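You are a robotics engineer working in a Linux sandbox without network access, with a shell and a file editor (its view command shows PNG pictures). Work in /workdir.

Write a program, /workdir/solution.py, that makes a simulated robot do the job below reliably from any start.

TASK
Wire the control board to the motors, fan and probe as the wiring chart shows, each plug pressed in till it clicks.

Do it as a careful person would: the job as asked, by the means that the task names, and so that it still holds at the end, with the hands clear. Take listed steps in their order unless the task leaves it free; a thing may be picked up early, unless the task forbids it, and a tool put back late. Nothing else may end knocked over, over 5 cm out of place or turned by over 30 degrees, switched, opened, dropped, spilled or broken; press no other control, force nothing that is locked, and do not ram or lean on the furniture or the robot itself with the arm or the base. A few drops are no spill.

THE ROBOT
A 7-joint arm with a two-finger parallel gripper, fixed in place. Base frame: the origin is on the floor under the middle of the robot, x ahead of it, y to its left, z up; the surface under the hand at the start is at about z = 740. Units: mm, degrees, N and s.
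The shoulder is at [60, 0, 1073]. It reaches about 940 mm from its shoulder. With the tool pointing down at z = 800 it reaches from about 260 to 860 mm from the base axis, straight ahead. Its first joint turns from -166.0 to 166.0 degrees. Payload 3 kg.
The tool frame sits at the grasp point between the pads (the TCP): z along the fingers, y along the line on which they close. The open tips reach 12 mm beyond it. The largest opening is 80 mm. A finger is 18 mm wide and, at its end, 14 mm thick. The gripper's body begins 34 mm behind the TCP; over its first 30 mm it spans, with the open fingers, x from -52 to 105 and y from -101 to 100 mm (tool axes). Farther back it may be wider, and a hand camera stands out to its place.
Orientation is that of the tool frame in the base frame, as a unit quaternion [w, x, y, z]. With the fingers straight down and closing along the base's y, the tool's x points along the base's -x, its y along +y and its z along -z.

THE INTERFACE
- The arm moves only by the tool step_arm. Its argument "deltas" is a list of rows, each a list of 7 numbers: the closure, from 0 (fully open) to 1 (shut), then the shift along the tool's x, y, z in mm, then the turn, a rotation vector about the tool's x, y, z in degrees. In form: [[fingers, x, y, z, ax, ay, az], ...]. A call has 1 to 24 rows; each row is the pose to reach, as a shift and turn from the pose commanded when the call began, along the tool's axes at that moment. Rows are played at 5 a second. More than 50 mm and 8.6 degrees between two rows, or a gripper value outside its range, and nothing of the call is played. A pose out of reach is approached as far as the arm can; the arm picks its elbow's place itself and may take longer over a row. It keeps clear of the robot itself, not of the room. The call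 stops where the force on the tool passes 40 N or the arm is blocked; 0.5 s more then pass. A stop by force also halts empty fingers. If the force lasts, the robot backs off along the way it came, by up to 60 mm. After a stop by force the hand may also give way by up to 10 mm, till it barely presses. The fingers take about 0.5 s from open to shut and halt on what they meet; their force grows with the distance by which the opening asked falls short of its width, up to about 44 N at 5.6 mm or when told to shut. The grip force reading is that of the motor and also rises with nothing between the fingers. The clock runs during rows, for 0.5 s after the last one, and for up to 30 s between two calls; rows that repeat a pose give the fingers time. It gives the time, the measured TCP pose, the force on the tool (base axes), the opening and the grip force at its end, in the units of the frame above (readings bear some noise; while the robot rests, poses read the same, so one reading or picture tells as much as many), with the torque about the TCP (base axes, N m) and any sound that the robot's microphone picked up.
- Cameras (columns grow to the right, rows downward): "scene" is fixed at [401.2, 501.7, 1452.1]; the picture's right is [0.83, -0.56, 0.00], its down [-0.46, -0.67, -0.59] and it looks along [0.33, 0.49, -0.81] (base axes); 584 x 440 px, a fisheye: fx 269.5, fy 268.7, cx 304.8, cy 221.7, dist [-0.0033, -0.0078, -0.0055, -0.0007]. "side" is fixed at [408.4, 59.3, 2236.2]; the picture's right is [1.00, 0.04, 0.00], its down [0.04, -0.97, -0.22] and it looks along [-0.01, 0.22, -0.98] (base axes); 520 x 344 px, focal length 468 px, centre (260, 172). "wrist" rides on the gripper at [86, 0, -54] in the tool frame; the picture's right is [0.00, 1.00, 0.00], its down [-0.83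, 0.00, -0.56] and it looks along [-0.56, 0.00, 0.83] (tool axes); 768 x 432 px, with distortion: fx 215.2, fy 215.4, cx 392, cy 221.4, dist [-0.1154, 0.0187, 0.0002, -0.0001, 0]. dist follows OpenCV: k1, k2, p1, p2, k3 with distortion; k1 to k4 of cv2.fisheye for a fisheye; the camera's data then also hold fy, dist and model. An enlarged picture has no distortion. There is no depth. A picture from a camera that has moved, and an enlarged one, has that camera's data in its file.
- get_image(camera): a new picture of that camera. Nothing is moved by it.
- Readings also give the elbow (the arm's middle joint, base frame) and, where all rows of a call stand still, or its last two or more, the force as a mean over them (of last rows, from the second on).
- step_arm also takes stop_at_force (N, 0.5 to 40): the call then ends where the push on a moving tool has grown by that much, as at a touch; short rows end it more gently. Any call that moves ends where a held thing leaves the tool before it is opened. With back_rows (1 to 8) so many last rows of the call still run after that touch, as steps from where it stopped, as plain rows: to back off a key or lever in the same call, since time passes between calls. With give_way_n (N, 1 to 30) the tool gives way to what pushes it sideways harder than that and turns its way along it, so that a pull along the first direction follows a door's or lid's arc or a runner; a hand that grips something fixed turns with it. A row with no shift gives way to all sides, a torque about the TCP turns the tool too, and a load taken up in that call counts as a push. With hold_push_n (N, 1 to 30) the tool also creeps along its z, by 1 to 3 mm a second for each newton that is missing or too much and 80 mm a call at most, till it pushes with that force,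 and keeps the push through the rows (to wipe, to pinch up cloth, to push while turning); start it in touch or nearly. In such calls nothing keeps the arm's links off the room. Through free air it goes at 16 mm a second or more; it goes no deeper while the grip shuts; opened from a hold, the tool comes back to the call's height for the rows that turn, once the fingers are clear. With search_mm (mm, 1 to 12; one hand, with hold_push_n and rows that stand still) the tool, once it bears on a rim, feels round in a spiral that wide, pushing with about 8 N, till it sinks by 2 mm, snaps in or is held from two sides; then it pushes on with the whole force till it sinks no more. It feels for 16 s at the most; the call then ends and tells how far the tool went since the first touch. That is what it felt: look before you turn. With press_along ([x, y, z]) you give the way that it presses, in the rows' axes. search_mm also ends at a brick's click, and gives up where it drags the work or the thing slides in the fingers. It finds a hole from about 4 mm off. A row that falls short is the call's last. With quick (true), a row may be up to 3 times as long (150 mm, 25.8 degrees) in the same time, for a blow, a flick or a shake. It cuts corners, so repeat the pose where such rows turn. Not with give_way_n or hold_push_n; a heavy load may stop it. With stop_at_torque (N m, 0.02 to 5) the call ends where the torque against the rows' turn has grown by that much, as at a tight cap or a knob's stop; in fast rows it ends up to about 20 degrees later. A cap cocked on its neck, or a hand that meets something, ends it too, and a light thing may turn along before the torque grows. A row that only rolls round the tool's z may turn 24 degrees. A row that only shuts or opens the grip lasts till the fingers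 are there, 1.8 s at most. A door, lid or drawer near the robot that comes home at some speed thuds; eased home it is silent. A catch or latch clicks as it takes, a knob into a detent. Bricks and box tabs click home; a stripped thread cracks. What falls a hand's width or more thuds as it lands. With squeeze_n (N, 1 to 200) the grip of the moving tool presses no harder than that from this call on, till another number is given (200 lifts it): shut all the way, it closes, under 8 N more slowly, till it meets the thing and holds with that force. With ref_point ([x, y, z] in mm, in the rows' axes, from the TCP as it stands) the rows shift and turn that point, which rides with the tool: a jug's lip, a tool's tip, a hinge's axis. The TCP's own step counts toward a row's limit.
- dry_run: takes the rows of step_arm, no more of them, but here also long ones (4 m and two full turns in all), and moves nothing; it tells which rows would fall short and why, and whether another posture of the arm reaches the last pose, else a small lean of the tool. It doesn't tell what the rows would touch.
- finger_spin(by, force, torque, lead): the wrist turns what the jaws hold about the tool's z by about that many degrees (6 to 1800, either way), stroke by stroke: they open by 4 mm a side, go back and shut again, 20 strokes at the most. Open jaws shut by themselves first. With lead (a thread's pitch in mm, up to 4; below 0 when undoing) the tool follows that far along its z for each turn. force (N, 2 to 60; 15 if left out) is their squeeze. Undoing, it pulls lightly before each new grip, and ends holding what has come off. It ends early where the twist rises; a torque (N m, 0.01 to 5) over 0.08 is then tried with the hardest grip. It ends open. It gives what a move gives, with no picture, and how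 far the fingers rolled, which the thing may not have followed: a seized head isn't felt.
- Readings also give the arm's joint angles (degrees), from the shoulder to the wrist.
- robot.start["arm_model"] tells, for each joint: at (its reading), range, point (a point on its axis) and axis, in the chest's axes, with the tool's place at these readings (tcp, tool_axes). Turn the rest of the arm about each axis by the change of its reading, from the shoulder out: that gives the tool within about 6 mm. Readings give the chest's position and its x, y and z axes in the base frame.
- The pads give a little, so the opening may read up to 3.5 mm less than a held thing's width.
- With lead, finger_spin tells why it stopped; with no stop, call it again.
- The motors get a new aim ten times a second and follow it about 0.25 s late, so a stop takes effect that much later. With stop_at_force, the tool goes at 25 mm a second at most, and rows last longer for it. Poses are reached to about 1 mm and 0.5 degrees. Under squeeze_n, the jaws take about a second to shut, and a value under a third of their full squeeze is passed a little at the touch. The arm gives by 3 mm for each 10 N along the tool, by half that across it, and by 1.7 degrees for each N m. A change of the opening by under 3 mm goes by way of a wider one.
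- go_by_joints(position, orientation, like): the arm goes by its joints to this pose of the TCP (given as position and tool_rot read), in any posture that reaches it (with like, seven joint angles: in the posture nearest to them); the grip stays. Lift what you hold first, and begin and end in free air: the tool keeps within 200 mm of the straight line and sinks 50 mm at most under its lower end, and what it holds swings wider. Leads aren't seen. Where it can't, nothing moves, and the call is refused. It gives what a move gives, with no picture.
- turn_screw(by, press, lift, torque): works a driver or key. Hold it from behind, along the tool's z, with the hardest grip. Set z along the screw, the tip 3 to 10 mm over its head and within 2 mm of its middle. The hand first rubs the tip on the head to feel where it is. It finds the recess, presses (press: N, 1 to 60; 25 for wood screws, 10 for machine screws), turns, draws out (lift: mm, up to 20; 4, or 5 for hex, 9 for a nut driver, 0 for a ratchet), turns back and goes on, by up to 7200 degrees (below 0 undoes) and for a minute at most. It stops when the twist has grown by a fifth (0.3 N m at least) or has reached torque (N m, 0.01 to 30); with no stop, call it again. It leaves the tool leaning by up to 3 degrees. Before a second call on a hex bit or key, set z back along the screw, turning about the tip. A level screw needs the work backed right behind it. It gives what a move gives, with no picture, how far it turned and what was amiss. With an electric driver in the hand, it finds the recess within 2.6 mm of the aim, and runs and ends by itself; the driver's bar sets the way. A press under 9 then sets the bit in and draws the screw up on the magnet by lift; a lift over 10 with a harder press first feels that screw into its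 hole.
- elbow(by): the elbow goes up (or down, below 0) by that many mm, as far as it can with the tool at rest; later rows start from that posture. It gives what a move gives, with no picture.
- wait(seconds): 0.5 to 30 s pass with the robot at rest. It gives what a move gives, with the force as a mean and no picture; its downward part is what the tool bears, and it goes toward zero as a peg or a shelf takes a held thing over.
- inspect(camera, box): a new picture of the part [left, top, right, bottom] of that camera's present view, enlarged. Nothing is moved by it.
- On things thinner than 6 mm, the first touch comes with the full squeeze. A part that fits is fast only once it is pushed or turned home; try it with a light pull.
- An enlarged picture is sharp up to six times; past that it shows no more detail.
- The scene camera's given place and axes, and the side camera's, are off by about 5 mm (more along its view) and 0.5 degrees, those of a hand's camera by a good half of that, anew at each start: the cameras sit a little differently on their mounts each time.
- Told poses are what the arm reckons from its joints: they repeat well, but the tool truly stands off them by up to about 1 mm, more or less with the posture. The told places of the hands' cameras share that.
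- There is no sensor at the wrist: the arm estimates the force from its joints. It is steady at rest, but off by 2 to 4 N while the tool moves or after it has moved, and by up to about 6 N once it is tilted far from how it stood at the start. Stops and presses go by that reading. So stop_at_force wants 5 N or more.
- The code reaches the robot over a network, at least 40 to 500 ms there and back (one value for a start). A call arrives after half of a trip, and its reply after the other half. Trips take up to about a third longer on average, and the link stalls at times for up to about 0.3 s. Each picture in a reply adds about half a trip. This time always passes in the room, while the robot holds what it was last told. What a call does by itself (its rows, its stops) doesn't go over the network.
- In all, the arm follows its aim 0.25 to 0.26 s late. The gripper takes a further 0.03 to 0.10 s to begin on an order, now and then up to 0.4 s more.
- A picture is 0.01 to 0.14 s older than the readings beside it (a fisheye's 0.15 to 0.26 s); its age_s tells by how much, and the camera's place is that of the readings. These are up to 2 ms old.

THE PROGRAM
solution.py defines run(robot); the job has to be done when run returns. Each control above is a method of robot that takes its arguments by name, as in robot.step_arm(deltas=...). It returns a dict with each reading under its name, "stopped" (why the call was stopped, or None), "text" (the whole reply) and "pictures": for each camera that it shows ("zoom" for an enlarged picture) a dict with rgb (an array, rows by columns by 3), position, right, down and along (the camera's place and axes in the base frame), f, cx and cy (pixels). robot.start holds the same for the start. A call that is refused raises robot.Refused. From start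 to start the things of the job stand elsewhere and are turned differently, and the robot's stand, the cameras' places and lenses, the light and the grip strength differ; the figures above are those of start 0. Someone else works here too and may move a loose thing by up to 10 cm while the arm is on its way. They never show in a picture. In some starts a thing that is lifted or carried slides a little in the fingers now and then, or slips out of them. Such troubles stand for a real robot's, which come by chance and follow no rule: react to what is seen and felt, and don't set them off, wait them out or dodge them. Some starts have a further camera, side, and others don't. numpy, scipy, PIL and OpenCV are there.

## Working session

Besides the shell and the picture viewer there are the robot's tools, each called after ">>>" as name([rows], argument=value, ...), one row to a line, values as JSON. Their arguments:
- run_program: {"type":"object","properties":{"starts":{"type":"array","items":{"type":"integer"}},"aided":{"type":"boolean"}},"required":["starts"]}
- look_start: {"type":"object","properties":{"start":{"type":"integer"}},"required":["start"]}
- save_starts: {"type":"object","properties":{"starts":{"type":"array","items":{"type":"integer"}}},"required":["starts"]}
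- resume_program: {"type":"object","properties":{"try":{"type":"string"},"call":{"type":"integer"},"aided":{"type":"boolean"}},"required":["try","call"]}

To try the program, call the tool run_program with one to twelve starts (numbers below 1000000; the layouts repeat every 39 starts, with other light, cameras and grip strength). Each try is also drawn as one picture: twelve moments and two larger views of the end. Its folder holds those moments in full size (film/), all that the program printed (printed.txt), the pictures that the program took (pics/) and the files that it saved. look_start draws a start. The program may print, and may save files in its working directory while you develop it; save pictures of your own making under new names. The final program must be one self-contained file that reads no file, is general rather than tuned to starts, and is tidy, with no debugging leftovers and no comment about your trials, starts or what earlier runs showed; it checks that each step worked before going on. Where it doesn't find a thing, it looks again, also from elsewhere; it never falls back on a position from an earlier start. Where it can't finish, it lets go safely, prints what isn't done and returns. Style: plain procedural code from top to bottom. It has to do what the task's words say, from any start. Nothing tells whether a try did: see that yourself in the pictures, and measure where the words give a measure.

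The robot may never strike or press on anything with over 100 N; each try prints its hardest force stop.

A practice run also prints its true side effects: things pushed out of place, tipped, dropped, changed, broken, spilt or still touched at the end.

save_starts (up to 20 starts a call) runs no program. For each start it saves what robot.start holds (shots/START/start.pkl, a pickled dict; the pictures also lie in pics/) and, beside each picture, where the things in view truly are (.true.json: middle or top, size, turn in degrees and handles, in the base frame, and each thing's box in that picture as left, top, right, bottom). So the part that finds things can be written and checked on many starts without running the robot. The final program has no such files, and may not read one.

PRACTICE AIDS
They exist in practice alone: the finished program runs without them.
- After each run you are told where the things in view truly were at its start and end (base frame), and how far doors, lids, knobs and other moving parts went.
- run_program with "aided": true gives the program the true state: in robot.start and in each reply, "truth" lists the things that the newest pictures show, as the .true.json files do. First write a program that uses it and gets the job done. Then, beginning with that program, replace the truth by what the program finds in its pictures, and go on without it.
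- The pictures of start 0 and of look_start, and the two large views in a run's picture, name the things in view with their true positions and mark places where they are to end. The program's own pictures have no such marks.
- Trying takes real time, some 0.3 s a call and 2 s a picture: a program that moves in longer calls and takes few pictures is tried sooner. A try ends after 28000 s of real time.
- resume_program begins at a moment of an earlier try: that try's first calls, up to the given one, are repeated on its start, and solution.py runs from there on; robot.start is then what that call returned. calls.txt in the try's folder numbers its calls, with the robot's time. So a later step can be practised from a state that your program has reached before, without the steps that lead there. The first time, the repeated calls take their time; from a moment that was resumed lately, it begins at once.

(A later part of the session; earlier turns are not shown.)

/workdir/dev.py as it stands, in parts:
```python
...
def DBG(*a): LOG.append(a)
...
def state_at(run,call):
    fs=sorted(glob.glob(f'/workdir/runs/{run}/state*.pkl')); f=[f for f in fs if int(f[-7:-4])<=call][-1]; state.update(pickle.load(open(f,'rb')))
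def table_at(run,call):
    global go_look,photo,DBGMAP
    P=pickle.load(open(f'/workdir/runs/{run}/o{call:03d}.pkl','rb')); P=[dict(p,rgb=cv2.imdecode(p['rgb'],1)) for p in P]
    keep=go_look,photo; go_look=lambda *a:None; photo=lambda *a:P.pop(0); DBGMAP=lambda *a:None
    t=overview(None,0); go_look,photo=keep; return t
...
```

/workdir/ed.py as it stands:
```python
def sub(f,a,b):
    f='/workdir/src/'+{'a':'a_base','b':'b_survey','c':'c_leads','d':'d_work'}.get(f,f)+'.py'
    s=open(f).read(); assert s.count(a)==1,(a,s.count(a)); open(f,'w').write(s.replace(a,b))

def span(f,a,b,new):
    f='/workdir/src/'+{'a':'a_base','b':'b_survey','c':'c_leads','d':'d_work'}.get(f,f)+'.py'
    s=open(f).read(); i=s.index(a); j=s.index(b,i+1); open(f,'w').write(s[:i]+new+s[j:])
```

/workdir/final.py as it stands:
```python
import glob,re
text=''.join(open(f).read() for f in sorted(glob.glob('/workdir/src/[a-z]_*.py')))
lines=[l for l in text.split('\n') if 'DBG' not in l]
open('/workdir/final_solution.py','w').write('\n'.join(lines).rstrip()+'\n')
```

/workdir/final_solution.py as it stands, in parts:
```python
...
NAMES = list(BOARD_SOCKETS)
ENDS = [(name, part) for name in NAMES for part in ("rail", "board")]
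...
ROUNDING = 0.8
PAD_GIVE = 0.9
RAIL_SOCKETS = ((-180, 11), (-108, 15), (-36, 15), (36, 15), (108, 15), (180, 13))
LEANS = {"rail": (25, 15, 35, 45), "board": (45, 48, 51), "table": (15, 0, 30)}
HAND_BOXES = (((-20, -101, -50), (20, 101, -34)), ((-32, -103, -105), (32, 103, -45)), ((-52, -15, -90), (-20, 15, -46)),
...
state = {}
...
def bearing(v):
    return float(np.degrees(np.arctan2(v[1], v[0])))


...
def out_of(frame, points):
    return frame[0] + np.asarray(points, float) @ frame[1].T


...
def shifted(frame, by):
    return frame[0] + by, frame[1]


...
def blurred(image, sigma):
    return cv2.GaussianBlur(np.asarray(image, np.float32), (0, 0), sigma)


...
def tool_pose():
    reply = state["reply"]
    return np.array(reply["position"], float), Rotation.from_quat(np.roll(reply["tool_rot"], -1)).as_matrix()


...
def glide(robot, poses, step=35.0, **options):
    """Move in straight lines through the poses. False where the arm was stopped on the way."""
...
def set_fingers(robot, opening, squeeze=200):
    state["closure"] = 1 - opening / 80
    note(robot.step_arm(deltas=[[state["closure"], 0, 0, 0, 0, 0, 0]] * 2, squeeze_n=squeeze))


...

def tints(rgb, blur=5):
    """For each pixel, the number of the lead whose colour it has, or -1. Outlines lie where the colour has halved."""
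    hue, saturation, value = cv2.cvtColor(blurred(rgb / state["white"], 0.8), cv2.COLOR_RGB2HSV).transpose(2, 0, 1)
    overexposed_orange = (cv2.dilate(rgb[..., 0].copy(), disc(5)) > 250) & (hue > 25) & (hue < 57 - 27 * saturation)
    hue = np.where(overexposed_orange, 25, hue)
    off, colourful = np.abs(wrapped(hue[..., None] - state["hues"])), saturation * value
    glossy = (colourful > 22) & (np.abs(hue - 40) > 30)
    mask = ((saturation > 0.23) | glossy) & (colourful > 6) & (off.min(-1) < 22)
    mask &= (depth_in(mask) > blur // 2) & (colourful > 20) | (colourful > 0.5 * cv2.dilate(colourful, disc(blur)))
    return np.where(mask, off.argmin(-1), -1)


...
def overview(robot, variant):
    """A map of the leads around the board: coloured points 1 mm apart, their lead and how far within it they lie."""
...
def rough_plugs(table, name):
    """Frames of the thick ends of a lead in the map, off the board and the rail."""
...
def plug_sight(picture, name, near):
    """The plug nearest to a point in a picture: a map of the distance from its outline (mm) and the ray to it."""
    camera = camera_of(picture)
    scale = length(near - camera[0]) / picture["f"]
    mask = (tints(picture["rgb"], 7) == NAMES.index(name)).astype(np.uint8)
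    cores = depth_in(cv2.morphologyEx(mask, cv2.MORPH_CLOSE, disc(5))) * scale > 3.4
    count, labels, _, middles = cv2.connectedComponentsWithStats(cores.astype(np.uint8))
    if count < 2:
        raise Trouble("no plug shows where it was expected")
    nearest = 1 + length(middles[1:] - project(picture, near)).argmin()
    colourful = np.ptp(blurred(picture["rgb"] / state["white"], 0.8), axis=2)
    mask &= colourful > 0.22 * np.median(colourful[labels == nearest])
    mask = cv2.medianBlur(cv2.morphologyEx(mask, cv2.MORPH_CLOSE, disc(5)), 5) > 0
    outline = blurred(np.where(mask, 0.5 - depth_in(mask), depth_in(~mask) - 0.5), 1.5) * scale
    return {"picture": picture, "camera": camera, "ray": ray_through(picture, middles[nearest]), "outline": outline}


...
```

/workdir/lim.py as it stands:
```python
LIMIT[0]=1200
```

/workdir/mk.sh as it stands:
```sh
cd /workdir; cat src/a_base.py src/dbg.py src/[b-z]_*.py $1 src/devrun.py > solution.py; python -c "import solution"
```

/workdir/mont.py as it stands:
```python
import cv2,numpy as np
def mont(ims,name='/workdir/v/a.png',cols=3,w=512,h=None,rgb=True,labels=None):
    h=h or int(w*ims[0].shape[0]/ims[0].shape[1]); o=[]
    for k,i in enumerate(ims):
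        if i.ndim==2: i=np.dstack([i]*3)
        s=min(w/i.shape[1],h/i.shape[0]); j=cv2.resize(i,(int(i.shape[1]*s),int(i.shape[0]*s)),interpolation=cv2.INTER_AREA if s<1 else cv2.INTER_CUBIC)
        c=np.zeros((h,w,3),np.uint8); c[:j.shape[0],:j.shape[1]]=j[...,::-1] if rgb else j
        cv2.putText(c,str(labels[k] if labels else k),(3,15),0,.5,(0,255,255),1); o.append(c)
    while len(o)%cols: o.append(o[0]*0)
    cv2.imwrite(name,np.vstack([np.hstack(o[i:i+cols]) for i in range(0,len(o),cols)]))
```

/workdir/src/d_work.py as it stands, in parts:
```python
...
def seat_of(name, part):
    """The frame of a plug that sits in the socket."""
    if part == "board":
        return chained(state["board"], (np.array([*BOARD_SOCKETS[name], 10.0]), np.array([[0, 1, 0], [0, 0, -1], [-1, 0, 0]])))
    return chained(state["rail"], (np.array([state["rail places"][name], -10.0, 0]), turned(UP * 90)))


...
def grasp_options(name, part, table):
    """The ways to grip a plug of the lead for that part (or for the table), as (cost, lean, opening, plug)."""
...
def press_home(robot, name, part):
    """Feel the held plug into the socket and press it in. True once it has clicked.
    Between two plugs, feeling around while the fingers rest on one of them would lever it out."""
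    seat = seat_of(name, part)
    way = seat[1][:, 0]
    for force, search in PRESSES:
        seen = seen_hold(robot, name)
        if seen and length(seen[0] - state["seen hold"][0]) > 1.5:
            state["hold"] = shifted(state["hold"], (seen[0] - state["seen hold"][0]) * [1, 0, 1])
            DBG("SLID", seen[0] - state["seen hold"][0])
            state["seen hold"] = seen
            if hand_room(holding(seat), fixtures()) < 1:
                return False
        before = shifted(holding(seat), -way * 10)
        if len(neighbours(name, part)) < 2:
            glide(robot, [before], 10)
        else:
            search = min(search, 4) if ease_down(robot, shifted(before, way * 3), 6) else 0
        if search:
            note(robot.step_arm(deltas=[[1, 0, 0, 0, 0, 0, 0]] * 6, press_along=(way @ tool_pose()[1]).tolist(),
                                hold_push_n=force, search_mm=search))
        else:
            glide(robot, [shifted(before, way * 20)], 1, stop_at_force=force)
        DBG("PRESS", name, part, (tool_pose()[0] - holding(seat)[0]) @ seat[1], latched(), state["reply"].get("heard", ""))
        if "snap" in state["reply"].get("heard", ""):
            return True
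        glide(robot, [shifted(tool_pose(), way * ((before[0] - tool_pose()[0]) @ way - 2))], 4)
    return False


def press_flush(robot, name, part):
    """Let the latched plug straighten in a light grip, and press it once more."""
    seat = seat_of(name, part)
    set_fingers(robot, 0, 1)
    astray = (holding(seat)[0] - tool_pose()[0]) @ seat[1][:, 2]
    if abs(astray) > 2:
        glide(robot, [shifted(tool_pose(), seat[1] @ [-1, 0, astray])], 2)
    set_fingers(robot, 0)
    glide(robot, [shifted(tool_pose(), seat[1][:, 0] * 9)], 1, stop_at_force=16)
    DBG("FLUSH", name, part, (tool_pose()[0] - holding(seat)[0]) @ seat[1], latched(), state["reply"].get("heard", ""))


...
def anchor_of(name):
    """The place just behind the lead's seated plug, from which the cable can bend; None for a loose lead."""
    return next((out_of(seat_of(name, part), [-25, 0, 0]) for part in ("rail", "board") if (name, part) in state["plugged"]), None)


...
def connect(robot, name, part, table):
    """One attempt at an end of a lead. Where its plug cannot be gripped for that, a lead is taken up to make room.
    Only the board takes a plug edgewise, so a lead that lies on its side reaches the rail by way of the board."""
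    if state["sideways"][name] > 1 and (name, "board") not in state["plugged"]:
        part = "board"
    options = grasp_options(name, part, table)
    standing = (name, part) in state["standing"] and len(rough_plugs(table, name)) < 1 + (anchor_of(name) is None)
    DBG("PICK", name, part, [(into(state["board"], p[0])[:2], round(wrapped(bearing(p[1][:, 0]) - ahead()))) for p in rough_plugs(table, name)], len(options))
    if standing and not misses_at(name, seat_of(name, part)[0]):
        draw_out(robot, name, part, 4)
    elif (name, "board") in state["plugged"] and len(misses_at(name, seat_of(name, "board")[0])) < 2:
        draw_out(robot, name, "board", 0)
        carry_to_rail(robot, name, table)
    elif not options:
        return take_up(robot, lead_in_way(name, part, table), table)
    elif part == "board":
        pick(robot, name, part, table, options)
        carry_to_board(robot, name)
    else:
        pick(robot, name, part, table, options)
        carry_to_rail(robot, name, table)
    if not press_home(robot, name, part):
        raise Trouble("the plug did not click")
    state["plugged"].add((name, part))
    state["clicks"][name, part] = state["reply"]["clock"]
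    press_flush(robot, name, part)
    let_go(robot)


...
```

View /workdir/v/a.png

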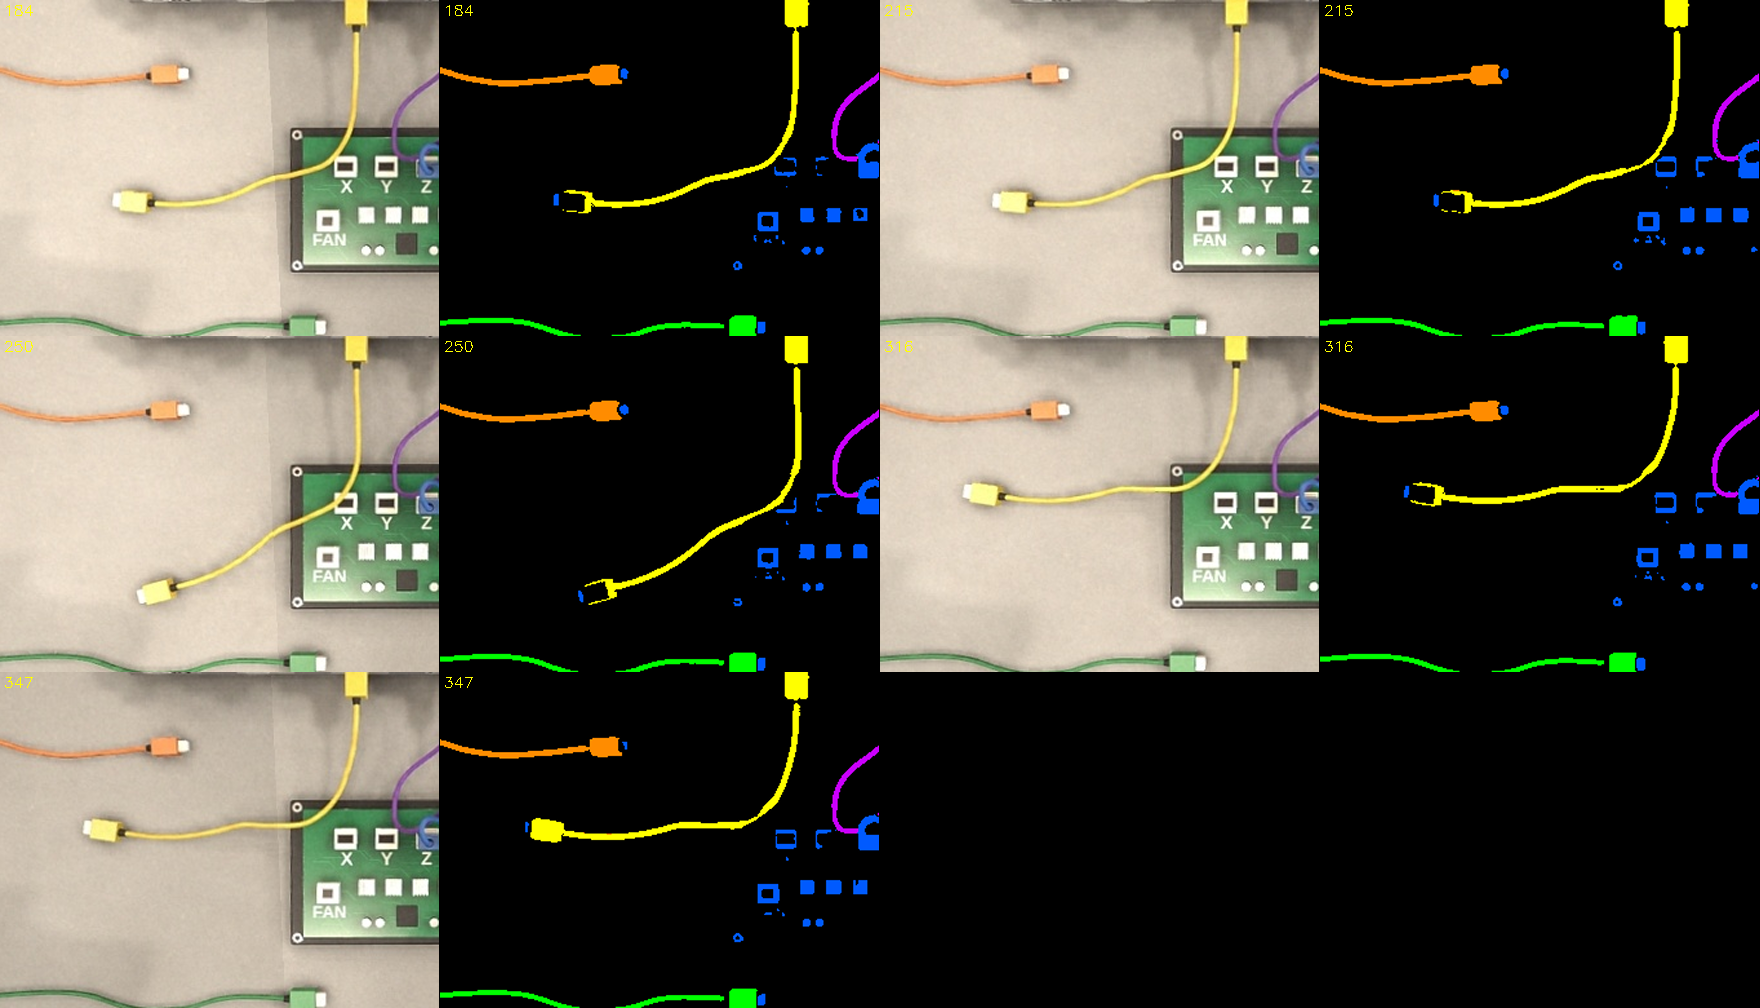

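```bash
cd /workdir && cat > t76.py <<'EOF'
from dev import *
from multiprocessing import Pool
def job(f):
    run=f.split('/')[1]; c=int(f.split('/o')[-1][:-4])
    try:
        state_at(run,c); t=table_at(run,c)
        return f,{n:[(p[0],bearing(p[1][:,0])) for p in rough_plugs(t,n)] for n in NAMES}
    except Exception as e: return f,None
fs=sorted(glob.glob('runs/06[0-3]*/o*.pkl'))[::2]+sorted(glob.glob('runs/05[2348]*/o*.pkl'))[::5]+sorted(glob.glob('runs/04[01]*/o*.pkl'))[::4]
pickle.dump(dict(Pool(2).map(job,fs)),open(sys.argv[1],'wb')); print(len(fs))
EOF
time python t76.py /tmp/old.pkl
python - <<'EOF'
from ed import *
sub('c','''def tints(rgb, blur=5):''','''def balanced(rgb):
    """The picture without its colour cast and grain. Where red is clipped, no other colour can be the stronger."""
    colours = rgb / state["white"]
    return blurred(np.where(rgb[..., :1] > 242, np.minimum(colours, colours[..., :1]), colours), 0.8)


def tints(rgb, blur=5):''')
sub('c','cv2.cvtColor(blurred(rgb / state["white"], 0.8), cv2','cv2.cvtColor(balanced(rgb), cv2')
sub('c','np.ptp(blurred(picture["rgb"] / state["white"], 0.8), axis=2)','np.ptp(balanced(picture["rgb"]), axis=2)')
sub('c_mchart','blurred(picture["rgb"] / state["white"], 0.8)','balanced(picture["rgb"])')
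sub('d','''    options = grasp_options(name, part, table)
    standing =''','''    for variant in (1, 2):
        if not rough_plugs(table, name):
            table = overview(robot, variant)
    options = grasp_options(name, part, table)
    standing =''')
sub('d','''    seat = seat_of(name, part)
    set_fingers(robot, 0, 1)
''','''    seat = seat_of(name, part)
    push = -seat[1][:, 0] @ state["reply"]["wrist_force"]
    if push > 10:
        DBG("SHIFT relax", push)
        glide(robot, [shifted(tool_pose(), seat[1][:, 0] * -push * ARM_GIVE)], 2)
    set_fingers(robot, 0, 1)
''')
sub('d','"""Let the latched plug straighten in a light grip, and press it once more."""','"""Take off the push, let the latched plug straighten in a light grip, and press it once more."""')
sub('a','PAD_GIVE = 0.9\n','PAD_GIVE = 0.9\nARM_GIVE = 0.15\n')
sub('d','''    return next((out_of(seat_of(name, part), [-25, 0, 0]) for part in ("rail", "board") if (name, part) in state["plugged"]), None)''','''    return next((out_of(seat_of(*end), [-25, 0, 0]) for end in ENDS if end[0] == name and end in state["plugged"]), None)''')
EOF
python t76.py /tmp/new.pkl; python - <<'EOF'
import pickle,numpy as np
A,B=[pickle.load(open(f'/tmp/{n}.pkl','rb')) for n in ('old','new')]
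for f in A:
    if A[f] is None: continue
    for n in A[f]:
        a,b=A[f][n],B[f][n]
        if len(a)!=len(b): print(f[5:],n,len(a),len(b))
        else:
            for p,y in a:
                q,z=min(b,key=lambda t:np.linalg.norm(t[0]-p))
                if np.linalg.norm(q-p)>2 or abs((y-z+180)%360-180)>6: print(f[5:],n,'moved',np.linalg.norm(q-p).round(1),round(y-z))
EOF
```

```text
342
342
063_start476/o022.pkl X moved 3.9 -4
063_start476/o022.pkl X moved 8.9 1
063_start476/o083.pkl Z moved 2.0 0
063_start476/o151.pkl X moved 7.7 3
063_start476/o187.pkl X moved 7.5 3
063_start476/o193.pkl X 0 1
063_start476/o218.pkl X moved 9.2 5
063_start476/o224.pkl X 0 1
063_start476/o253.pkl Z 3 0
063_start476/o259.pkl X 0 1
063_start476/o284.pkl X moved 8.1 14
063_start476/o290.pkl X 0 1
063_start476/o319.pkl X moved 8.8 3
063_start476/o325.pkl X 0 1
040_start211/o021.pkl X moved 3.2 -3
040_start233/o021.pkl X moved 8.1 2
041_start169/o085.pkl Z 4 2
041_start169/o216.pkl Z 4 0
041_start169/o473.pkl Z 4 0
real	0m49.613s
user	1m28.239s
sys	0m6.509s
```

```bash
cd /workdir && sh mk.sh lim.py
```

```text
(no output)
```

>>> run_program(starts=[476,477,488,489,490,491,492,493,494,495,496,497])

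```text
start 476: the program ran to its end; ended at 617 s after 411 calls; force stops 0; side effects: none; picture: runs/064_start476/film.png
truly, at the start (base frame, mm): yellow lead middle [477.0, 141.0, 742.0]; yellow plug middle [362.0, 218.0, 745.0], turned 56.0 degrees; yellow plug middle [592.0, 65.0, 745.0], turned -124.0 degrees; green lead middle [156.0, 432.0, 742.0]; green plug middle [60.0, 532.0, 745.0], turned 45.0 degrees; green plug middle [255.0, 335.0, 745.0], turned -135.0 degrees; blue lead middle [166.0, 544.0, 742.0]; blue plug middle [101.0, 666.0, 745.0], turned 29.0 degrees; blue plug middle [236.0, 424.0, 745.0], turned -151.0 degrees; purple lead middle [605.0, 145.0, 742.0]; purple plug middle [477.0, 198.0, 745.0], turned 68.0 degrees; purple plug middle [734.0, 94.0, 745.0], turned -112.0 degrees; red lead middle [653.0, 248.0, 742.0]; red plug middle [532.0, 316.0, 745.0], turned 60.0 degrees; red plug middle [771.0, 176.0, 745.0], turned -120.0 degrees; orange lead middle [217.0, 643.0, 742.0]
truly, at the end (base frame, mm): yellow lead middle [389.0, 404.0, 783.0]; yellow plug middle [365.0, 400.0, 774.0], turned 135.0 degrees; yellow plug middle [452.0, 475.0, 776.0], turned -45.0 degrees; green lead middle [387.0, 430.0, 779.0]; green plug middle [385.0, 378.0, 775.0], turned 135.0 degrees; green plug middle [401.0, 526.0, 776.0], turned -45.0 degrees; blue lead middle [454.0, 342.0, 787.0]; blue plug middle [407.0, 357.0, 775.0], turned 135.0 degrees; blue plug middle [554.0, 373.0, 776.0], turned -45.0 degrees; purple lead middle [432.0, 377.0, 786.0]; purple plug middle [503.0, 424.0, 776.0], turned -45.0 degrees; purple plug middle [429.0, 337.0, 775.0], turned 134.0 degrees; red lead middle [336.0, 461.0, 780.0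]; red plug middle [327.0, 381.0, 775.0], turned 135.0 degrees; red plug middle [350.0, 577.0, 776.0], turned -45.0 degrees; orange lead middle [488.0, 309.0, 780.0]
All twelve plugs clicked home.

start 477: the program ran to its end; ended at 907 s after 553 calls; force stops 0; side effects: none; picture: runs/064_start477/film.png
truly, at the start (base frame, mm): yellow lead middle [594.0, 147.0, 742.0]; yellow plug middle [481.0, 227.0, 745.0], turned 55.0 degrees; yellow plug middle [707.0, 68.0, 745.0], turned -125.0 degrees; green lead middle [223.0, 550.0, 742.0]; green plug middle [141.0, 662.0, 745.0], turned 37.0 degrees; green plug middle [309.0, 442.0, 745.0], turned -143.0 degrees; blue lead middle [300.0, 649.0, 743.0]; blue plug middle [176.0, 711.0, 745.0], turned 64.0 degrees; blue plug middle [426.0, 591.0, 745.0], turned -116.0 degrees; purple lead middle [745.0, 205.0, 742.0]; purple plug middle [615.0, 253.0, 745.0], turned 70.0 degrees; purple plug middle [875.0, 157.0, 745.0], turned -110.0 degrees; red lead middle [791.0, 264.0, 742.0]; red plug middle [669.0, 330.0, 745.0], turned 61.0 degrees; red plug middle [911.0, 196.0, 745.0], turned -119.0 degrees; orange lead middle [334.0, 655.0, 742.0]
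truly, at the end (base frame, mm): yellow lead middle [499.0, 450.0, 796.0]; yellow plug middle [558.0, 510.0, 776.0], turned -45.0 degrees; yellow plug middle [471.0, 436.0, 775.0], turned 133.0 degrees; green lead middle [474.0, 462.0, 788.0]; green plug middle [491.0, 413.0, 775.0], turned 135.0 degrees; green plug middle [507.0, 561.0, 776.0], turned -45.0 degrees; blue lead middle [562.0, 375.0, 787.0]; blue plug middle [660.0, 408.0, 776.0], turned -45.0 degrees; blue plug middle [512.0, 392.0, 775.0], turned 135.0 degrees; purple lead middle [540.0, 408.0, 789.0]; purple plug middle [609.0, 459.0, 776.0], turned -45.0 degrees; purple plug middle [535.0, 372.0, 775.0], turned 135.0 degrees; red lead middle [422.0, 503.0, 792.0]; red plug middle [433.0, 416.0, 775.0], turned 135.0 degrees; red plug middle [456.0, 612.0, 776.0], turned -45.0 degrees; orange lead middle [595.0, 342.0, 778.0]
Setback: the plug lies on its side
Setback: the plug lies on its side
All twelve plugs clicked home.

start 488: the program ran to its end; ended at 742 s after 410 calls; force stops 0; side effects: none; picture: runs/064_start488/film.png
truly, at the start (base frame, mm): yellow lead middle [429.0, -204.0, 742.0]; yellow plug middle [417.0, -66.0, 745.0], turned 5.0 degrees; yellow plug middle [442.0, -342.0, 745.0], turned -175.0 degrees; green lead middle [452.0, 410.0, 743.0]; green plug middle [470.0, 546.0, 745.0], turned 0.0 degrees; green plug middle [422.0, 274.0, 745.0], turned 164.0 degrees; blue lead middle [443.0, 366.0, 742.0]; blue plug middle [401.0, 496.0, 745.0], turned 11.0 degrees; blue plug middle [506.0, 243.0, 745.0], turned -156.0 degrees; purple lead middle [582.0, -134.0, 742.0]; purple plug middle [632.0, -5.0, 745.0], turned -22.0 degrees; purple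 plug middle [533.0, -264.0, 745.0], turned 159.0 degrees; red lead middle [627.0, -204.0, 742.0]; red plug middle [632.0, -66.0, 745.0], turned -10.0 degrees; red plug middle [632.0, -342.0, 745.0], turned -176.0 degrees; orange lead middle [560.0, 387.0, 742.0]
truly, at the end (base frame, mm): yellow lead middle [574.0, 108.0, 793.0]; yellow plug middle [540.0, 125.0, 775.0], turned 90.0 degrees; yellow plug middle [655.0, 116.0, 776.0], turned -90.0 degrees; green lead middle [561.0, 141.0, 789.0]; green plug middle [539.0, 95.0, 776.0], turned 90.0 degrees; green plug middle [656.0, 188.0, 776.0], turned -90.0 degrees; blue lead middle [562.0, 24.0, 782.0]; blue plug middle [540.0, 65.0, 776.0], turned 90.0 degrees; blue plug middle [655.0, -28.0, 776.0], turned -90.0 degrees; purple lead middle [569.0, 59.0, 787.0]; purple plug middle [541.0, 35.0, 775.0], turned 88.0 degrees; purple plug middle [656.0, 44.0, 776.0], turned -90.0 degrees; red lead middle [564.0, 189.0, 780.0]; red plug middle [501.0, 138.0, 775.0], turned 90.0 degrees; red plug middle [656.0, 260.0, 776.0], turned -90.0 degrees; orange lead middle [563.0, -27.0, 781.0]
All twelve plugs clicked home.

start 489: the program ran to its end; ended at 716 s after 405 calls; force stops 0; side effects: none; picture: runs/064_start489/film.png
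truly, at the start (base frame, mm): yellow lead middle [617.0, 220.0, 742.0]; yellow plug middle [520.0, 320.0, 745.0], turned 44.0 degrees; yellow plug middle [715.0, 123.0, 745.0], turned -135.0 degrees; green lead middle [120.0, 546.0, 742.0]; green plug middle [17.0, 640.0, 745.0], turned 49.0 degrees; green plug middle [225.0, 457.0, 745.0], turned -131.0 degrees; blue lead middle [253.0, 602.0, 742.0]; blue plug middle [140.0, 682.0, 745.0], turned 56.0 degrees; blue plug middle [369.0, 526.0, 745.0], turned -124.0 degrees; purple lead middle [681.0, 230.0, 742.0]; purple plug middle [561.0, 297.0, 745.0], turned 56.0 degrees; purple plug middle [807.0, 173.0, 745.0], turned -116.0 degrees; red lead middle [717.0, 219.0, 743.0]; red plug middle [627.0, 324.0, 745.0], turned 44.0 degrees; red plug middle [801.0, 109.0, 745.0], turned -139.0 degrees; orange lead middle [312.0, 581.0, 742.0]
truly, at the end (base frame, mm): yellow lead middle [434.0, 448.0, 794.0]; yellow plug middle [400.0, 436.0, 775.0], turned 135.0 degrees; yellow plug middle [487.0, 510.0, 776.0], turned -45.0 degrees; green lead middle [403.0, 462.0, 787.0]; green plug middle [420.0, 413.0, 775.0], turned 135.0 degrees; green plug middle [436.0, 561.0, 776.0], turned -45.0 degrees; blue lead middle [490.0, 375.0, 784.0]; blue plug middle [589.0, 408.0, 776.0], turned -45.0 degrees; blue plug middle [442.0, 392.0, 775.0], turned 135.0 degrees; purple lead middle [478.0, 399.0, 797.0]; purple plug middle [464.0, 372.0, 775.0], turned 137.0 degrees; purple plug middle [538.0, 459.0, 776.0], turned -45.0 degrees; red lead middle [373.0, 496.0, 780.0]; red plug middle [363.0, 416.0, 775.0], turned 135.0 degrees; red plug middle [386.0, 612.0, 776.0], turned -45.0 degrees; orange lead middle [525.0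, 345.0, 778.0]
All twelve plugs clicked home.

start 490: the program ran to its end; ended at 657 s after 418 calls; force stops 0; side effects: none; picture: runs/064_start490/film.png
truly, at the start (base frame, mm): yellow lead middle [502.0, 110.0, 742.0]; yellow plug middle [412.0, 216.0, 745.0], turned 40.0 degrees; yellow plug middle [592.0, 5.0, 745.0], turned -140.0 degrees; green lead middle [144.0, 558.0, 742.0]; green plug middle [100.0, 689.0, 745.0], turned 20.0 degrees; green plug middle [192.0, 428.0, 745.0], turned -160.0 degrees; blue lead middle [308.0, 487.0, 742.0]; blue plug middle [188.0, 557.0, 745.0], turned 61.0 degrees; blue plug middle [430.0, 423.0, 745.0], turned -119.0 degrees; purple lead middle [621.0, 173.0, 742.0]; purple plug middle [519.0, 266.0, 745.0], turned 48.0 degrees; purple plug middle [725.0, 81.0, 745.0], turned -132.0 degrees; red lead middle [653.0, 228.0, 742.0]; red plug middle [538.0, 306.0, 745.0], turned 55.0 degrees; red plug middle [765.0, 147.0, 745.0], turned -125.0 degrees; orange lead middle [280.0, 642.0, 742.0]
truly, at the end (base frame, mm): yellow lead middle [393.0, 412.0, 792.0]; yellow plug middle [365.0, 400.0, 775.0], turned 135.0 degrees; yellow plug middle [452.0, 475.0, 776.0], turned -45.0 degrees; green lead middle [368.0, 427.0, 791.0]; green plug middle [385.0, 378.0, 775.0], turned 135.0 degrees; green plug middle [401.0, 526.0, 776.0], turned -45.0 degrees; blue lead middle [456.0, 340.0, 788.0]; blue plug middle [554.0, 373.0, 776.0], turned -45.0 degrees; blue plug middle [406.0, 357.0, 775.0], turned 135.0 degrees; purple lead middle [432.0, 374.0, 789.0]; purple plug middle [428.0, 337.0, 775.0], turned 135.0 degrees; purple plug middle [503.0, 424.0, 776.0], turned -45.0 degrees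; red lead middle [338.0, 460.0, 779.0]; red plug middle [327.0, 381.0, 775.0], turned 135.0 degrees; red plug middle [350.0, 577.0, 776.0], turned -45.0 degrees; orange lead middle [488.0, 307.0, 781.0]
All twelve plugs clicked home.

start 491: the program ran to its end; ended at 711 s after 411 calls; force stops 0; side effects: none; picture: runs/064_start491/film.png
truly, at the start (base frame, mm): yellow lead middle [561.0, 75.0, 742.0]; yellow plug middle [468.0, 177.0, 745.0], turned 43.0 degrees; yellow plug middle [655.0, -27.0, 745.0], turned -137.0 degrees; green lead middle [134.0, 496.0, 742.0]; green plug middle [24.0, 581.0, 745.0], turned 53.0 degrees; green plug middle [246.0, 415.0, 745.0], turned -127.0 degrees; blue lead middle [248.0, 493.0, 742.0]; blue plug middle [203.0, 624.0, 745.0], turned 20.0 degrees; blue plug middle [298.0, 364.0, 745.0], turned -160.0 degrees; purple lead middle [601.0, 368.0, 742.0]; purple plug middle [487.0, 447.0, 745.0], turned 55.0 degrees; purple plug middle [715.0, 289.0, 745.0], turned -125.0 degrees; red lead middle [717.0, 252.0, 742.0]; red plug middle [588.0, 301.0, 745.0], turned 68.0 degrees; red plug middle [845.0, 199.0, 745.0], turned -112.0 degrees; orange lead middle [244.0, 663.0, 742.0]
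truly, at the end (base frame, mm): yellow lead middle [428.0, 446.0, 794.0]; yellow plug middle [487.0, 510.0, 776.0], turned -45.0 degrees; yellow plug middle [400.0, 435.0, 775.0], turned 135.0 degrees; green lead middle [427.0, 463.0, 797.0]; green plug middle [420.0, 413.0, 776.0], turned 135.0 degrees; green plug middle [436.0, 561.0, 776.0], turned -45.0 degrees; blue lead middle [491.0, 373.0, 783.0]; blue plug middle [589.0, 408.0, 776.0], turned -45.0 degrees; blue plug middle [441.0, 392.0, 776.0], turned 135.0 degrees; purple lead middle [481.0, 390.0, 783.0]; purple plug middle [464.0, 372.0, 775.0], turned 135.0 degrees; purple plug middle [538.0, 459.0, 776.0], turned -45.0 degrees; red lead middle [372.0, 496.0, 779.0]; red plug middle [363.0, 416.0, 775.0], turned 135.0 degrees; red plug middle [386.0, 612.0, 776.0], turned -45.0 degrees; orange lead middle [523.0, 344.0, 780.0]
All twelve plugs clicked home.

start 492: the program ran to its end; ended at 687 s after 414 calls; force stops 0; side effects: none; picture: runs/064_start492/film.png
truly, at the start (base frame, mm): yellow lead middle [592.0, 97.0, 743.0]; yellow plug middle [463.0, 144.0, 745.0], turned 75.0 degrees; yellow plug middle [718.0, 39.0, 745.0], turned -116.0 degrees; green lead middle [171.0, 520.0, 742.0]; green plug middle [43.0, 575.0, 745.0], turned 68.0 degrees; green plug middle [300.0, 470.0, 745.0], turned -112.0 degrees; blue lead middle [120.0, 496.0, 742.0]; blue plug middle [-3.0, 561.0, 745.0], turned 63.0 degrees; blue plug middle [244.0, 436.0, 745.0], turned -117.0 degrees; purple lead middle [557.0, 99.0, 742.0]; purple plug middle [492.0, 221.0, 745.0], turned 31.0 degrees; purple plug middle [625.0, -22.0, 745.0], turned -151.0 degrees; red lead middle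 [650.0, 210.0, 742.0]; red plug middle [533.0, 285.0, 745.0], turned 57.0 degrees; red plug middle [764.0, 133.0, 745.0], turned -123.0 degrees; orange lead middle [329.0, 543.0, 742.0]
truly, at the end (base frame, mm): yellow lead middle [391.0, 419.0, 797.0]; yellow plug middle [452.0, 475.0, 776.0], turned -45.0 degrees; yellow plug middle [365.0, 400.0, 775.0], turned 135.0 degrees; green lead middle [368.0, 426.0, 793.0]; green plug middle [385.0, 378.0, 775.0], turned 135.0 degrees; green plug middle [401.0, 526.0, 776.0], turned -45.0 degrees; blue lead middle [453.0, 341.0, 786.0]; blue plug middle [406.0, 357.0, 776.0], turned 135.0 degrees; blue plug middle [554.0, 373.0, 776.0], turned -45.0 degrees; purple lead middle [434.0, 370.0, 791.0]; purple plug middle [428.0, 336.0, 775.0], turned 135.0 degrees; purple plug middle [503.0, 424.0, 776.0], turned -45.0 degrees; red lead middle [337.0, 461.0, 780.0]; red plug middle [327.0, 381.0, 775.0], turned 135.0 degrees; red plug middle [350.0, 577.0, 776.0], turned -45.0 degrees; orange lead middle [488.0, 309.0, 781.0]
All twelve plugs clicked home.

start 493: the program ran to its end; ended at 646 s after 407 calls; force stops 0; side effects: none; picture: runs/064_start493/film.png
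truly, at the start (base frame, mm): yellow lead middle [527.0, 154.0, 742.0]; yellow plug middle [432.0, 255.0, 745.0], turned 44.0 degrees; yellow plug middle [621.0, 52.0, 745.0], turned -137.0 degrees; green lead middle [119.0, 620.0, 742.0]; green plug middle [27.0, 723.0, 745.0], turned 43.0 degrees; green plug middle [214.0, 520.0, 745.0], turned -137.0 degrees; blue lead middle [199.0, 642.0, 742.0]; blue plug middle [98.0, 737.0, 745.0], turned 48.0 degrees; blue plug middle [304.0, 551.0, 745.0], turned -132.0 degrees; purple lead middle [505.0, 222.0, 742.0]; purple plug middle [389.0, 298.0, 745.0], turned 58.0 degrees; purple plug middle [620.0, 146.0, 745.0], turned -123.0 degrees; red lead middle [689.0, 266.0, 742.0]; red plug middle [575.0, 345.0, 745.0], turned 54.0 degrees; red plug middle [800.0, 183.0, 745.0], turned -126.0 degrees; orange lead middle [293.0, 698.0, 742.0]
truly, at the end (base frame, mm): yellow lead middle [426.0, 524.0, 797.0]; yellow plug middle [487.0, 581.0, 776.0], turned -45.0 degrees; yellow plug middle [400.0, 507.0, 775.0], turned 135.0 degrees; green lead middle [404.0, 533.0, 789.0]; green plug middle [420.0, 484.0, 775.0], turned 135.0 degrees; green plug middle [436.0, 632.0, 776.0], turned -45.0 degrees; blue lead middle [488.0, 449.0, 780.0]; blue plug middle [442.0, 463.0, 775.0], turned 135.0 degrees; blue plug middle [589.0, 479.0, 776.0], turned -45.0 degrees; purple lead middle [479.0, 468.0, 797.0]; purple plug middle [464.0, 443.0, 775.0], turned 135.0 degrees; purple plug middle [538.0, 530.0, 776.0], turned -45.0 degrees; red lead middle [374.0, 567.0, 781.0]; red plug middle [363.0, 487.0, 774.0], turned 135.0 degrees; red plug middle [386.0, 683.0, 776.0], turned -45.0 degrees; orange lead middle [526.0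, 410.0, 780.0]
All twelve plugs clicked home.

start 494: the program ran to its end; ended at 851 s after 407 calls; force stops 0; side effects: none; picture: runs/064_start494/film.png
truly, at the start (base frame, mm): yellow lead middle [526.0, 180.0, 742.0]; yellow plug middle [417.0, 266.0, 745.0], turned 52.0 degrees; yellow plug middle [634.0, 94.0, 745.0], turned -128.0 degrees; green lead middle [206.0, 505.0, 744.0]; green plug middle [92.0, 584.0, 745.0], turned 56.0 degrees; green plug middle [324.0, 433.0, 745.0], turned -123.0 degrees; blue lead middle [278.0, 450.0, 742.0]; blue plug middle [205.0, 566.0, 745.0], turned 34.0 degrees; blue plug middle [365.0, 343.0, 745.0], turned -138.0 degrees; purple lead middle [738.0, 239.0, 742.0]; purple plug middle [639.0, 336.0, 745.0], turned 46.0 degrees; purple plug middle [838.0, 143.0, 745.0], turned -134.0 degrees; red lead middle [707.0, 214.0, 742.0]; red plug middle [609.0, 312.0, 745.0], turned 44.0 degrees; red plug middle [801.0, 113.0, 745.0], turned -136.0 degrees; orange lead middle [338.0, 666.0, 742.0]
truly, at the end (base frame, mm): yellow lead middle [503.0, 453.0, 792.0]; yellow plug middle [471.0, 435.0, 775.0], turned 135.0 degrees; yellow plug middle [558.0, 510.0, 776.0], turned -45.0 degrees; green lead middle [474.0, 462.0, 788.0]; green plug middle [491.0, 413.0, 775.0], turned 135.0 degrees; green plug middle [507.0, 561.0, 776.0], turned -45.0 degrees; blue lead middle [564.0, 374.0, 788.0]; blue plug middle [660.0, 408.0, 776.0], turned -45.0 degrees; blue plug middle [512.0, 392.0, 775.0], turned 135.0 degrees; purple lead middle [538.0, 411.0, 785.0]; purple plug middle [535.0, 372.0, 775.0], turned 135.0 degrees; purple plug middle [609.0, 459.0, 776.0], turned -46.0 degrees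; red lead middle [443.0, 496.0, 781.0]; red plug middle [433.0, 416.0, 775.0], turned 135.0 degrees; red plug middle [456.0, 612.0, 776.0], turned -45.0 degrees; orange lead middle [596.0, 342.0, 778.0]
All twelve plugs clicked home.

start 495: the program ran to its end; ended at 728 s after 409 calls; force stops 0; side effects: none; picture: runs/064_start495/film.png
truly, at the start (base frame, mm): yellow lead middle [529.0, 112.0, 742.0]; yellow plug middle [418.0, 195.0, 745.0], turned 53.0 degrees; yellow plug middle [640.0, 29.0, 745.0], turned -127.0 degrees; green lead middle [138.0, 555.0, 742.0]; green plug middle [39.0, 652.0, 745.0], turned 46.0 degrees; green plug middle [239.0, 461.0, 745.0], turned -134.0 degrees; blue lead middle [199.0, 617.0, 742.0]; blue plug middle [95.0, 708.0, 745.0], turned 50.0 degrees; blue plug middle [307.0, 530.0, 745.0], turned -130.0 degrees; purple lead middle [700.0, 249.0, 742.0]; purple plug middle [602.0, 347.0, 745.0], turned 45.0 degrees; purple plug middle [799.0, 152.0, 745.0], turned -135.0 degrees; red lead middle [516.0, 221.0, 742.0]; red plug middle [387.0, 273.0, 745.0], turned 67.0 degrees; red plug middle [642.0, 165.0, 745.0], turned -113.0 degrees; orange lead middle [350.0, 667.0, 742.0]
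truly, at the end (base frame, mm): yellow lead middle [425.0, 452.0, 796.0]; yellow plug middle [488.0, 510.0, 776.0], turned -45.0 degrees; yellow plug middle [400.0, 436.0, 775.0], turned 135.0 degrees; green lead middle [403.0, 462.0, 789.0]; green plug middle [420.0, 413.0, 775.0], turned 135.0 degrees; green plug middle [437.0, 561.0, 776.0], turned -45.0 degrees; blue lead middle [493.0, 368.0, 778.0]; blue plug middle [441.0, 392.0, 775.0], turned 135.0 degrees; blue plug middle [589.0, 408.0, 776.0], turned -45.0 degrees; purple lead middle [471.0, 403.0, 793.0]; purple plug middle [464.0, 372.0, 775.0], turned 135.0 degrees; purple plug middle [538.0, 459.0, 776.0], turned -45.0 degrees; red lead middle [372.0, 496.0, 781.0]; red plug middle [362.0, 416.0, 775.0], turned 135.0 degrees; red plug middle [386.0, 612.0, 776.0], turned -45.0 degrees; orange lead middle [524.0, 342.0, 780.0]
All twelve plugs clicked home.

start 496: the program ran to its end; ended at 625 s after 422 calls; force stops 0; side effects: none; picture: runs/064_start496/film.png
truly, at the start (base frame, mm): yellow lead middle [693.0, 149.0, 742.0]; yellow plug middle [593.0, 245.0, 745.0], turned 46.0 degrees; yellow plug middle [792.0, 52.0, 745.0], turned -134.0 degrees; green lead middle [238.0, 621.0, 743.0]; green plug middle [177.0, 745.0, 745.0], turned 28.0 degrees; green plug middle [303.0, 498.0, 745.0], turned -153.0 degrees; blue lead middle [263.0, 573.0, 743.0]; blue plug middle [134.0, 613.0, 745.0], turned 62.0 degrees; blue plug middle [399.0, 579.0, 745.0], turned -78.0 degrees; purple lead middle [570.0, 97.0, 742.0]; purple plug middle [495.0, 213.0, 745.0], turned 33.0 degrees; purple plug middle [646.0, -19.0, 745.0], turned -147.0 degrees; red lead middle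 [744.0, 289.0, 742.0]; red plug middle [617.0, 343.0, 745.0], turned 66.0 degrees; red plug middle [870.0, 231.0, 745.0], turned -114.0 degrees; orange lead middle [337.0, 623.0, 742.0]
truly, at the end (base frame, mm): yellow lead middle [469.0, 413.0, 794.0]; yellow plug middle [435.0, 400.0, 775.0], turned 135.0 degrees; yellow plug middle [523.0, 475.0, 776.0], turned -45.0 degrees; green lead middle [435.0, 430.0, 789.0]; green plug middle [472.0, 526.0, 776.0], turned -45.0 degrees; green plug middle [456.0, 378.0, 775.0], turned 135.0 degrees; blue lead middle [528.0, 339.0, 787.0]; blue plug middle [625.0, 373.0, 776.0], turned -45.0 degrees; blue plug middle [478.0, 357.0, 775.0], turned 133.0 degrees; purple lead middle [520.0, 358.0, 802.0]; purple plug middle [499.0, 337.0, 775.0], turned 135.0 degrees; purple plug middle [574.0, 424.0, 776.0], turned -45.0 degrees; red lead middle [404.0, 462.0, 784.0]; red plug middle [398.0, 381.0, 775.0], turned 136.0 degrees; red plug middle [421.0, 577.0, 776.0], turned -45.0 degrees; orange lead middle [560.0, 311.0, 778.0]
All twelve plugs clicked home.

start 497: the program ran to its end; ended at 768 s after 411 calls; force stops 0; side effects: none; picture: runs/064_start497/film.png
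truly, at the start (base frame, mm): yellow lead middle [645.0, 212.0, 742.0]; yellow plug middle [559.0, 321.0, 745.0], turned 40.0 degrees; yellow plug middle [731.0, 104.0, 745.0], turned -141.0 degrees; green lead middle [192.0, 707.0, 742.0]; green plug middle [109.0, 818.0, 745.0], turned 38.0 degrees; green plug middle [278.0, 599.0, 745.0], turned -142.0 degrees; blue lead middle [252.0, 673.0, 742.0]; blue plug middle [182.0, 793.0, 745.0], turned 31.0 degrees; blue plug middle [326.0, 556.0, 745.0], turned -149.0 degrees; purple lead middle [597.0, 275.0, 743.0]; purple plug middle [464.0, 308.0, 745.0], turned 72.0 degrees; purple plug middle [734.0, 270.0, 745.0], turned -84.0 degrees; red lead middle [728.0, 351.0, 742.0]; red plug middle [605.0, 415.0, 745.0], turned 62.0 degrees; red plug middle [849.0, 284.0, 745.0], turned -118.0 degrees; orange lead middle [399.0, 696.0, 742.0]
truly, at the end (base frame, mm): yellow lead middle [463.0, 557.0, 796.0]; yellow plug middle [523.0, 616.0, 776.0], turned -45.0 degrees; yellow plug middle [435.0, 541.0, 775.0], turned 135.0 degrees; green lead middle [438.0, 569.0, 789.0]; green plug middle [455.0, 519.0, 775.0], turned 135.0 degrees; green plug middle [472.0, 667.0, 776.0], turned -45.0 degrees; blue lead middle [524.0, 483.0, 785.0]; blue plug middle [477.0, 498.0, 775.0], turned 135.0 degrees; blue plug middle [625.0, 514.0, 776.0], turned -45.0 degrees; purple lead middle [501.0, 521.0, 786.0]; purple plug middle [574.0, 565.0, 776.0], turned -45.0 degrees; purple plug middle [500.0, 478.0, 775.0], turned 135.0 degrees; red lead middle [408.0, 601.0, 781.0]; red plug middle [398.0, 522.0, 775.0], turned 135.0 degrees; red plug middle [421.0, 718.0, 776.0], turned -45.0 degrees; orange lead middle [560.0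, 449.0, 778.0]
All twelve plugs clicked home.
```

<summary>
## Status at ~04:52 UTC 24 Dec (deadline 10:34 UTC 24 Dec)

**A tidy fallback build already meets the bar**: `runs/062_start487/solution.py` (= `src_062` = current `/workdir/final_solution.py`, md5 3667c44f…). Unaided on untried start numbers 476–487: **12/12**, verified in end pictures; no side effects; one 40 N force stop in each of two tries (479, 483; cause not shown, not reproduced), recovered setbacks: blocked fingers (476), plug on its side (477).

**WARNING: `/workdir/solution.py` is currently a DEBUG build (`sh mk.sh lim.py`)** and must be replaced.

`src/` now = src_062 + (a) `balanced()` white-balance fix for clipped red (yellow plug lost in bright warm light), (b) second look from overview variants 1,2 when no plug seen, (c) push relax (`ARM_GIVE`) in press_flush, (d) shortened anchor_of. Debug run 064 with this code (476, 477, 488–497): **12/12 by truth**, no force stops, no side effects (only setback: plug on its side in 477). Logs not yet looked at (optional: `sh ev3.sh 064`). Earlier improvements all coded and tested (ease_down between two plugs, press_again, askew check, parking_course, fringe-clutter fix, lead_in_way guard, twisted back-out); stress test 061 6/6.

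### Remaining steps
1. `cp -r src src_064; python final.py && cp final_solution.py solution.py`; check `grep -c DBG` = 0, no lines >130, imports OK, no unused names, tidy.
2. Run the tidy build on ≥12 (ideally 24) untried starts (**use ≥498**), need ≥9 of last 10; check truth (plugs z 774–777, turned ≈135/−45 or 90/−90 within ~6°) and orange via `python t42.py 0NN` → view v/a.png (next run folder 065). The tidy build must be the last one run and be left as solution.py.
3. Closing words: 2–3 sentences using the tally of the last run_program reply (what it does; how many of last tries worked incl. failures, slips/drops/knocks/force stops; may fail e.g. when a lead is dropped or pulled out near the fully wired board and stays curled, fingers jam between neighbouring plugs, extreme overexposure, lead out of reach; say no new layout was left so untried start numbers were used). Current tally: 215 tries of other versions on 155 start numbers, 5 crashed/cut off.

```bash
cd /workdir && cp -r src src_064; python final.py && cp final_solution.py solution.py; grep -c DBG solution.py; wc -l solution.py; awk 'length>130' solution.py | wc -l; md5sum solution.py; python -c "import ast;ast.parse(open('solution.py').read())"; python -m pyflakes solution.py 2>&1 | head
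```

```text
0
1616 solution.py
0
8224e7b8f9f18cbeb70b30895cefd94e  solution.py
python3.13: No module named pyflakes
```

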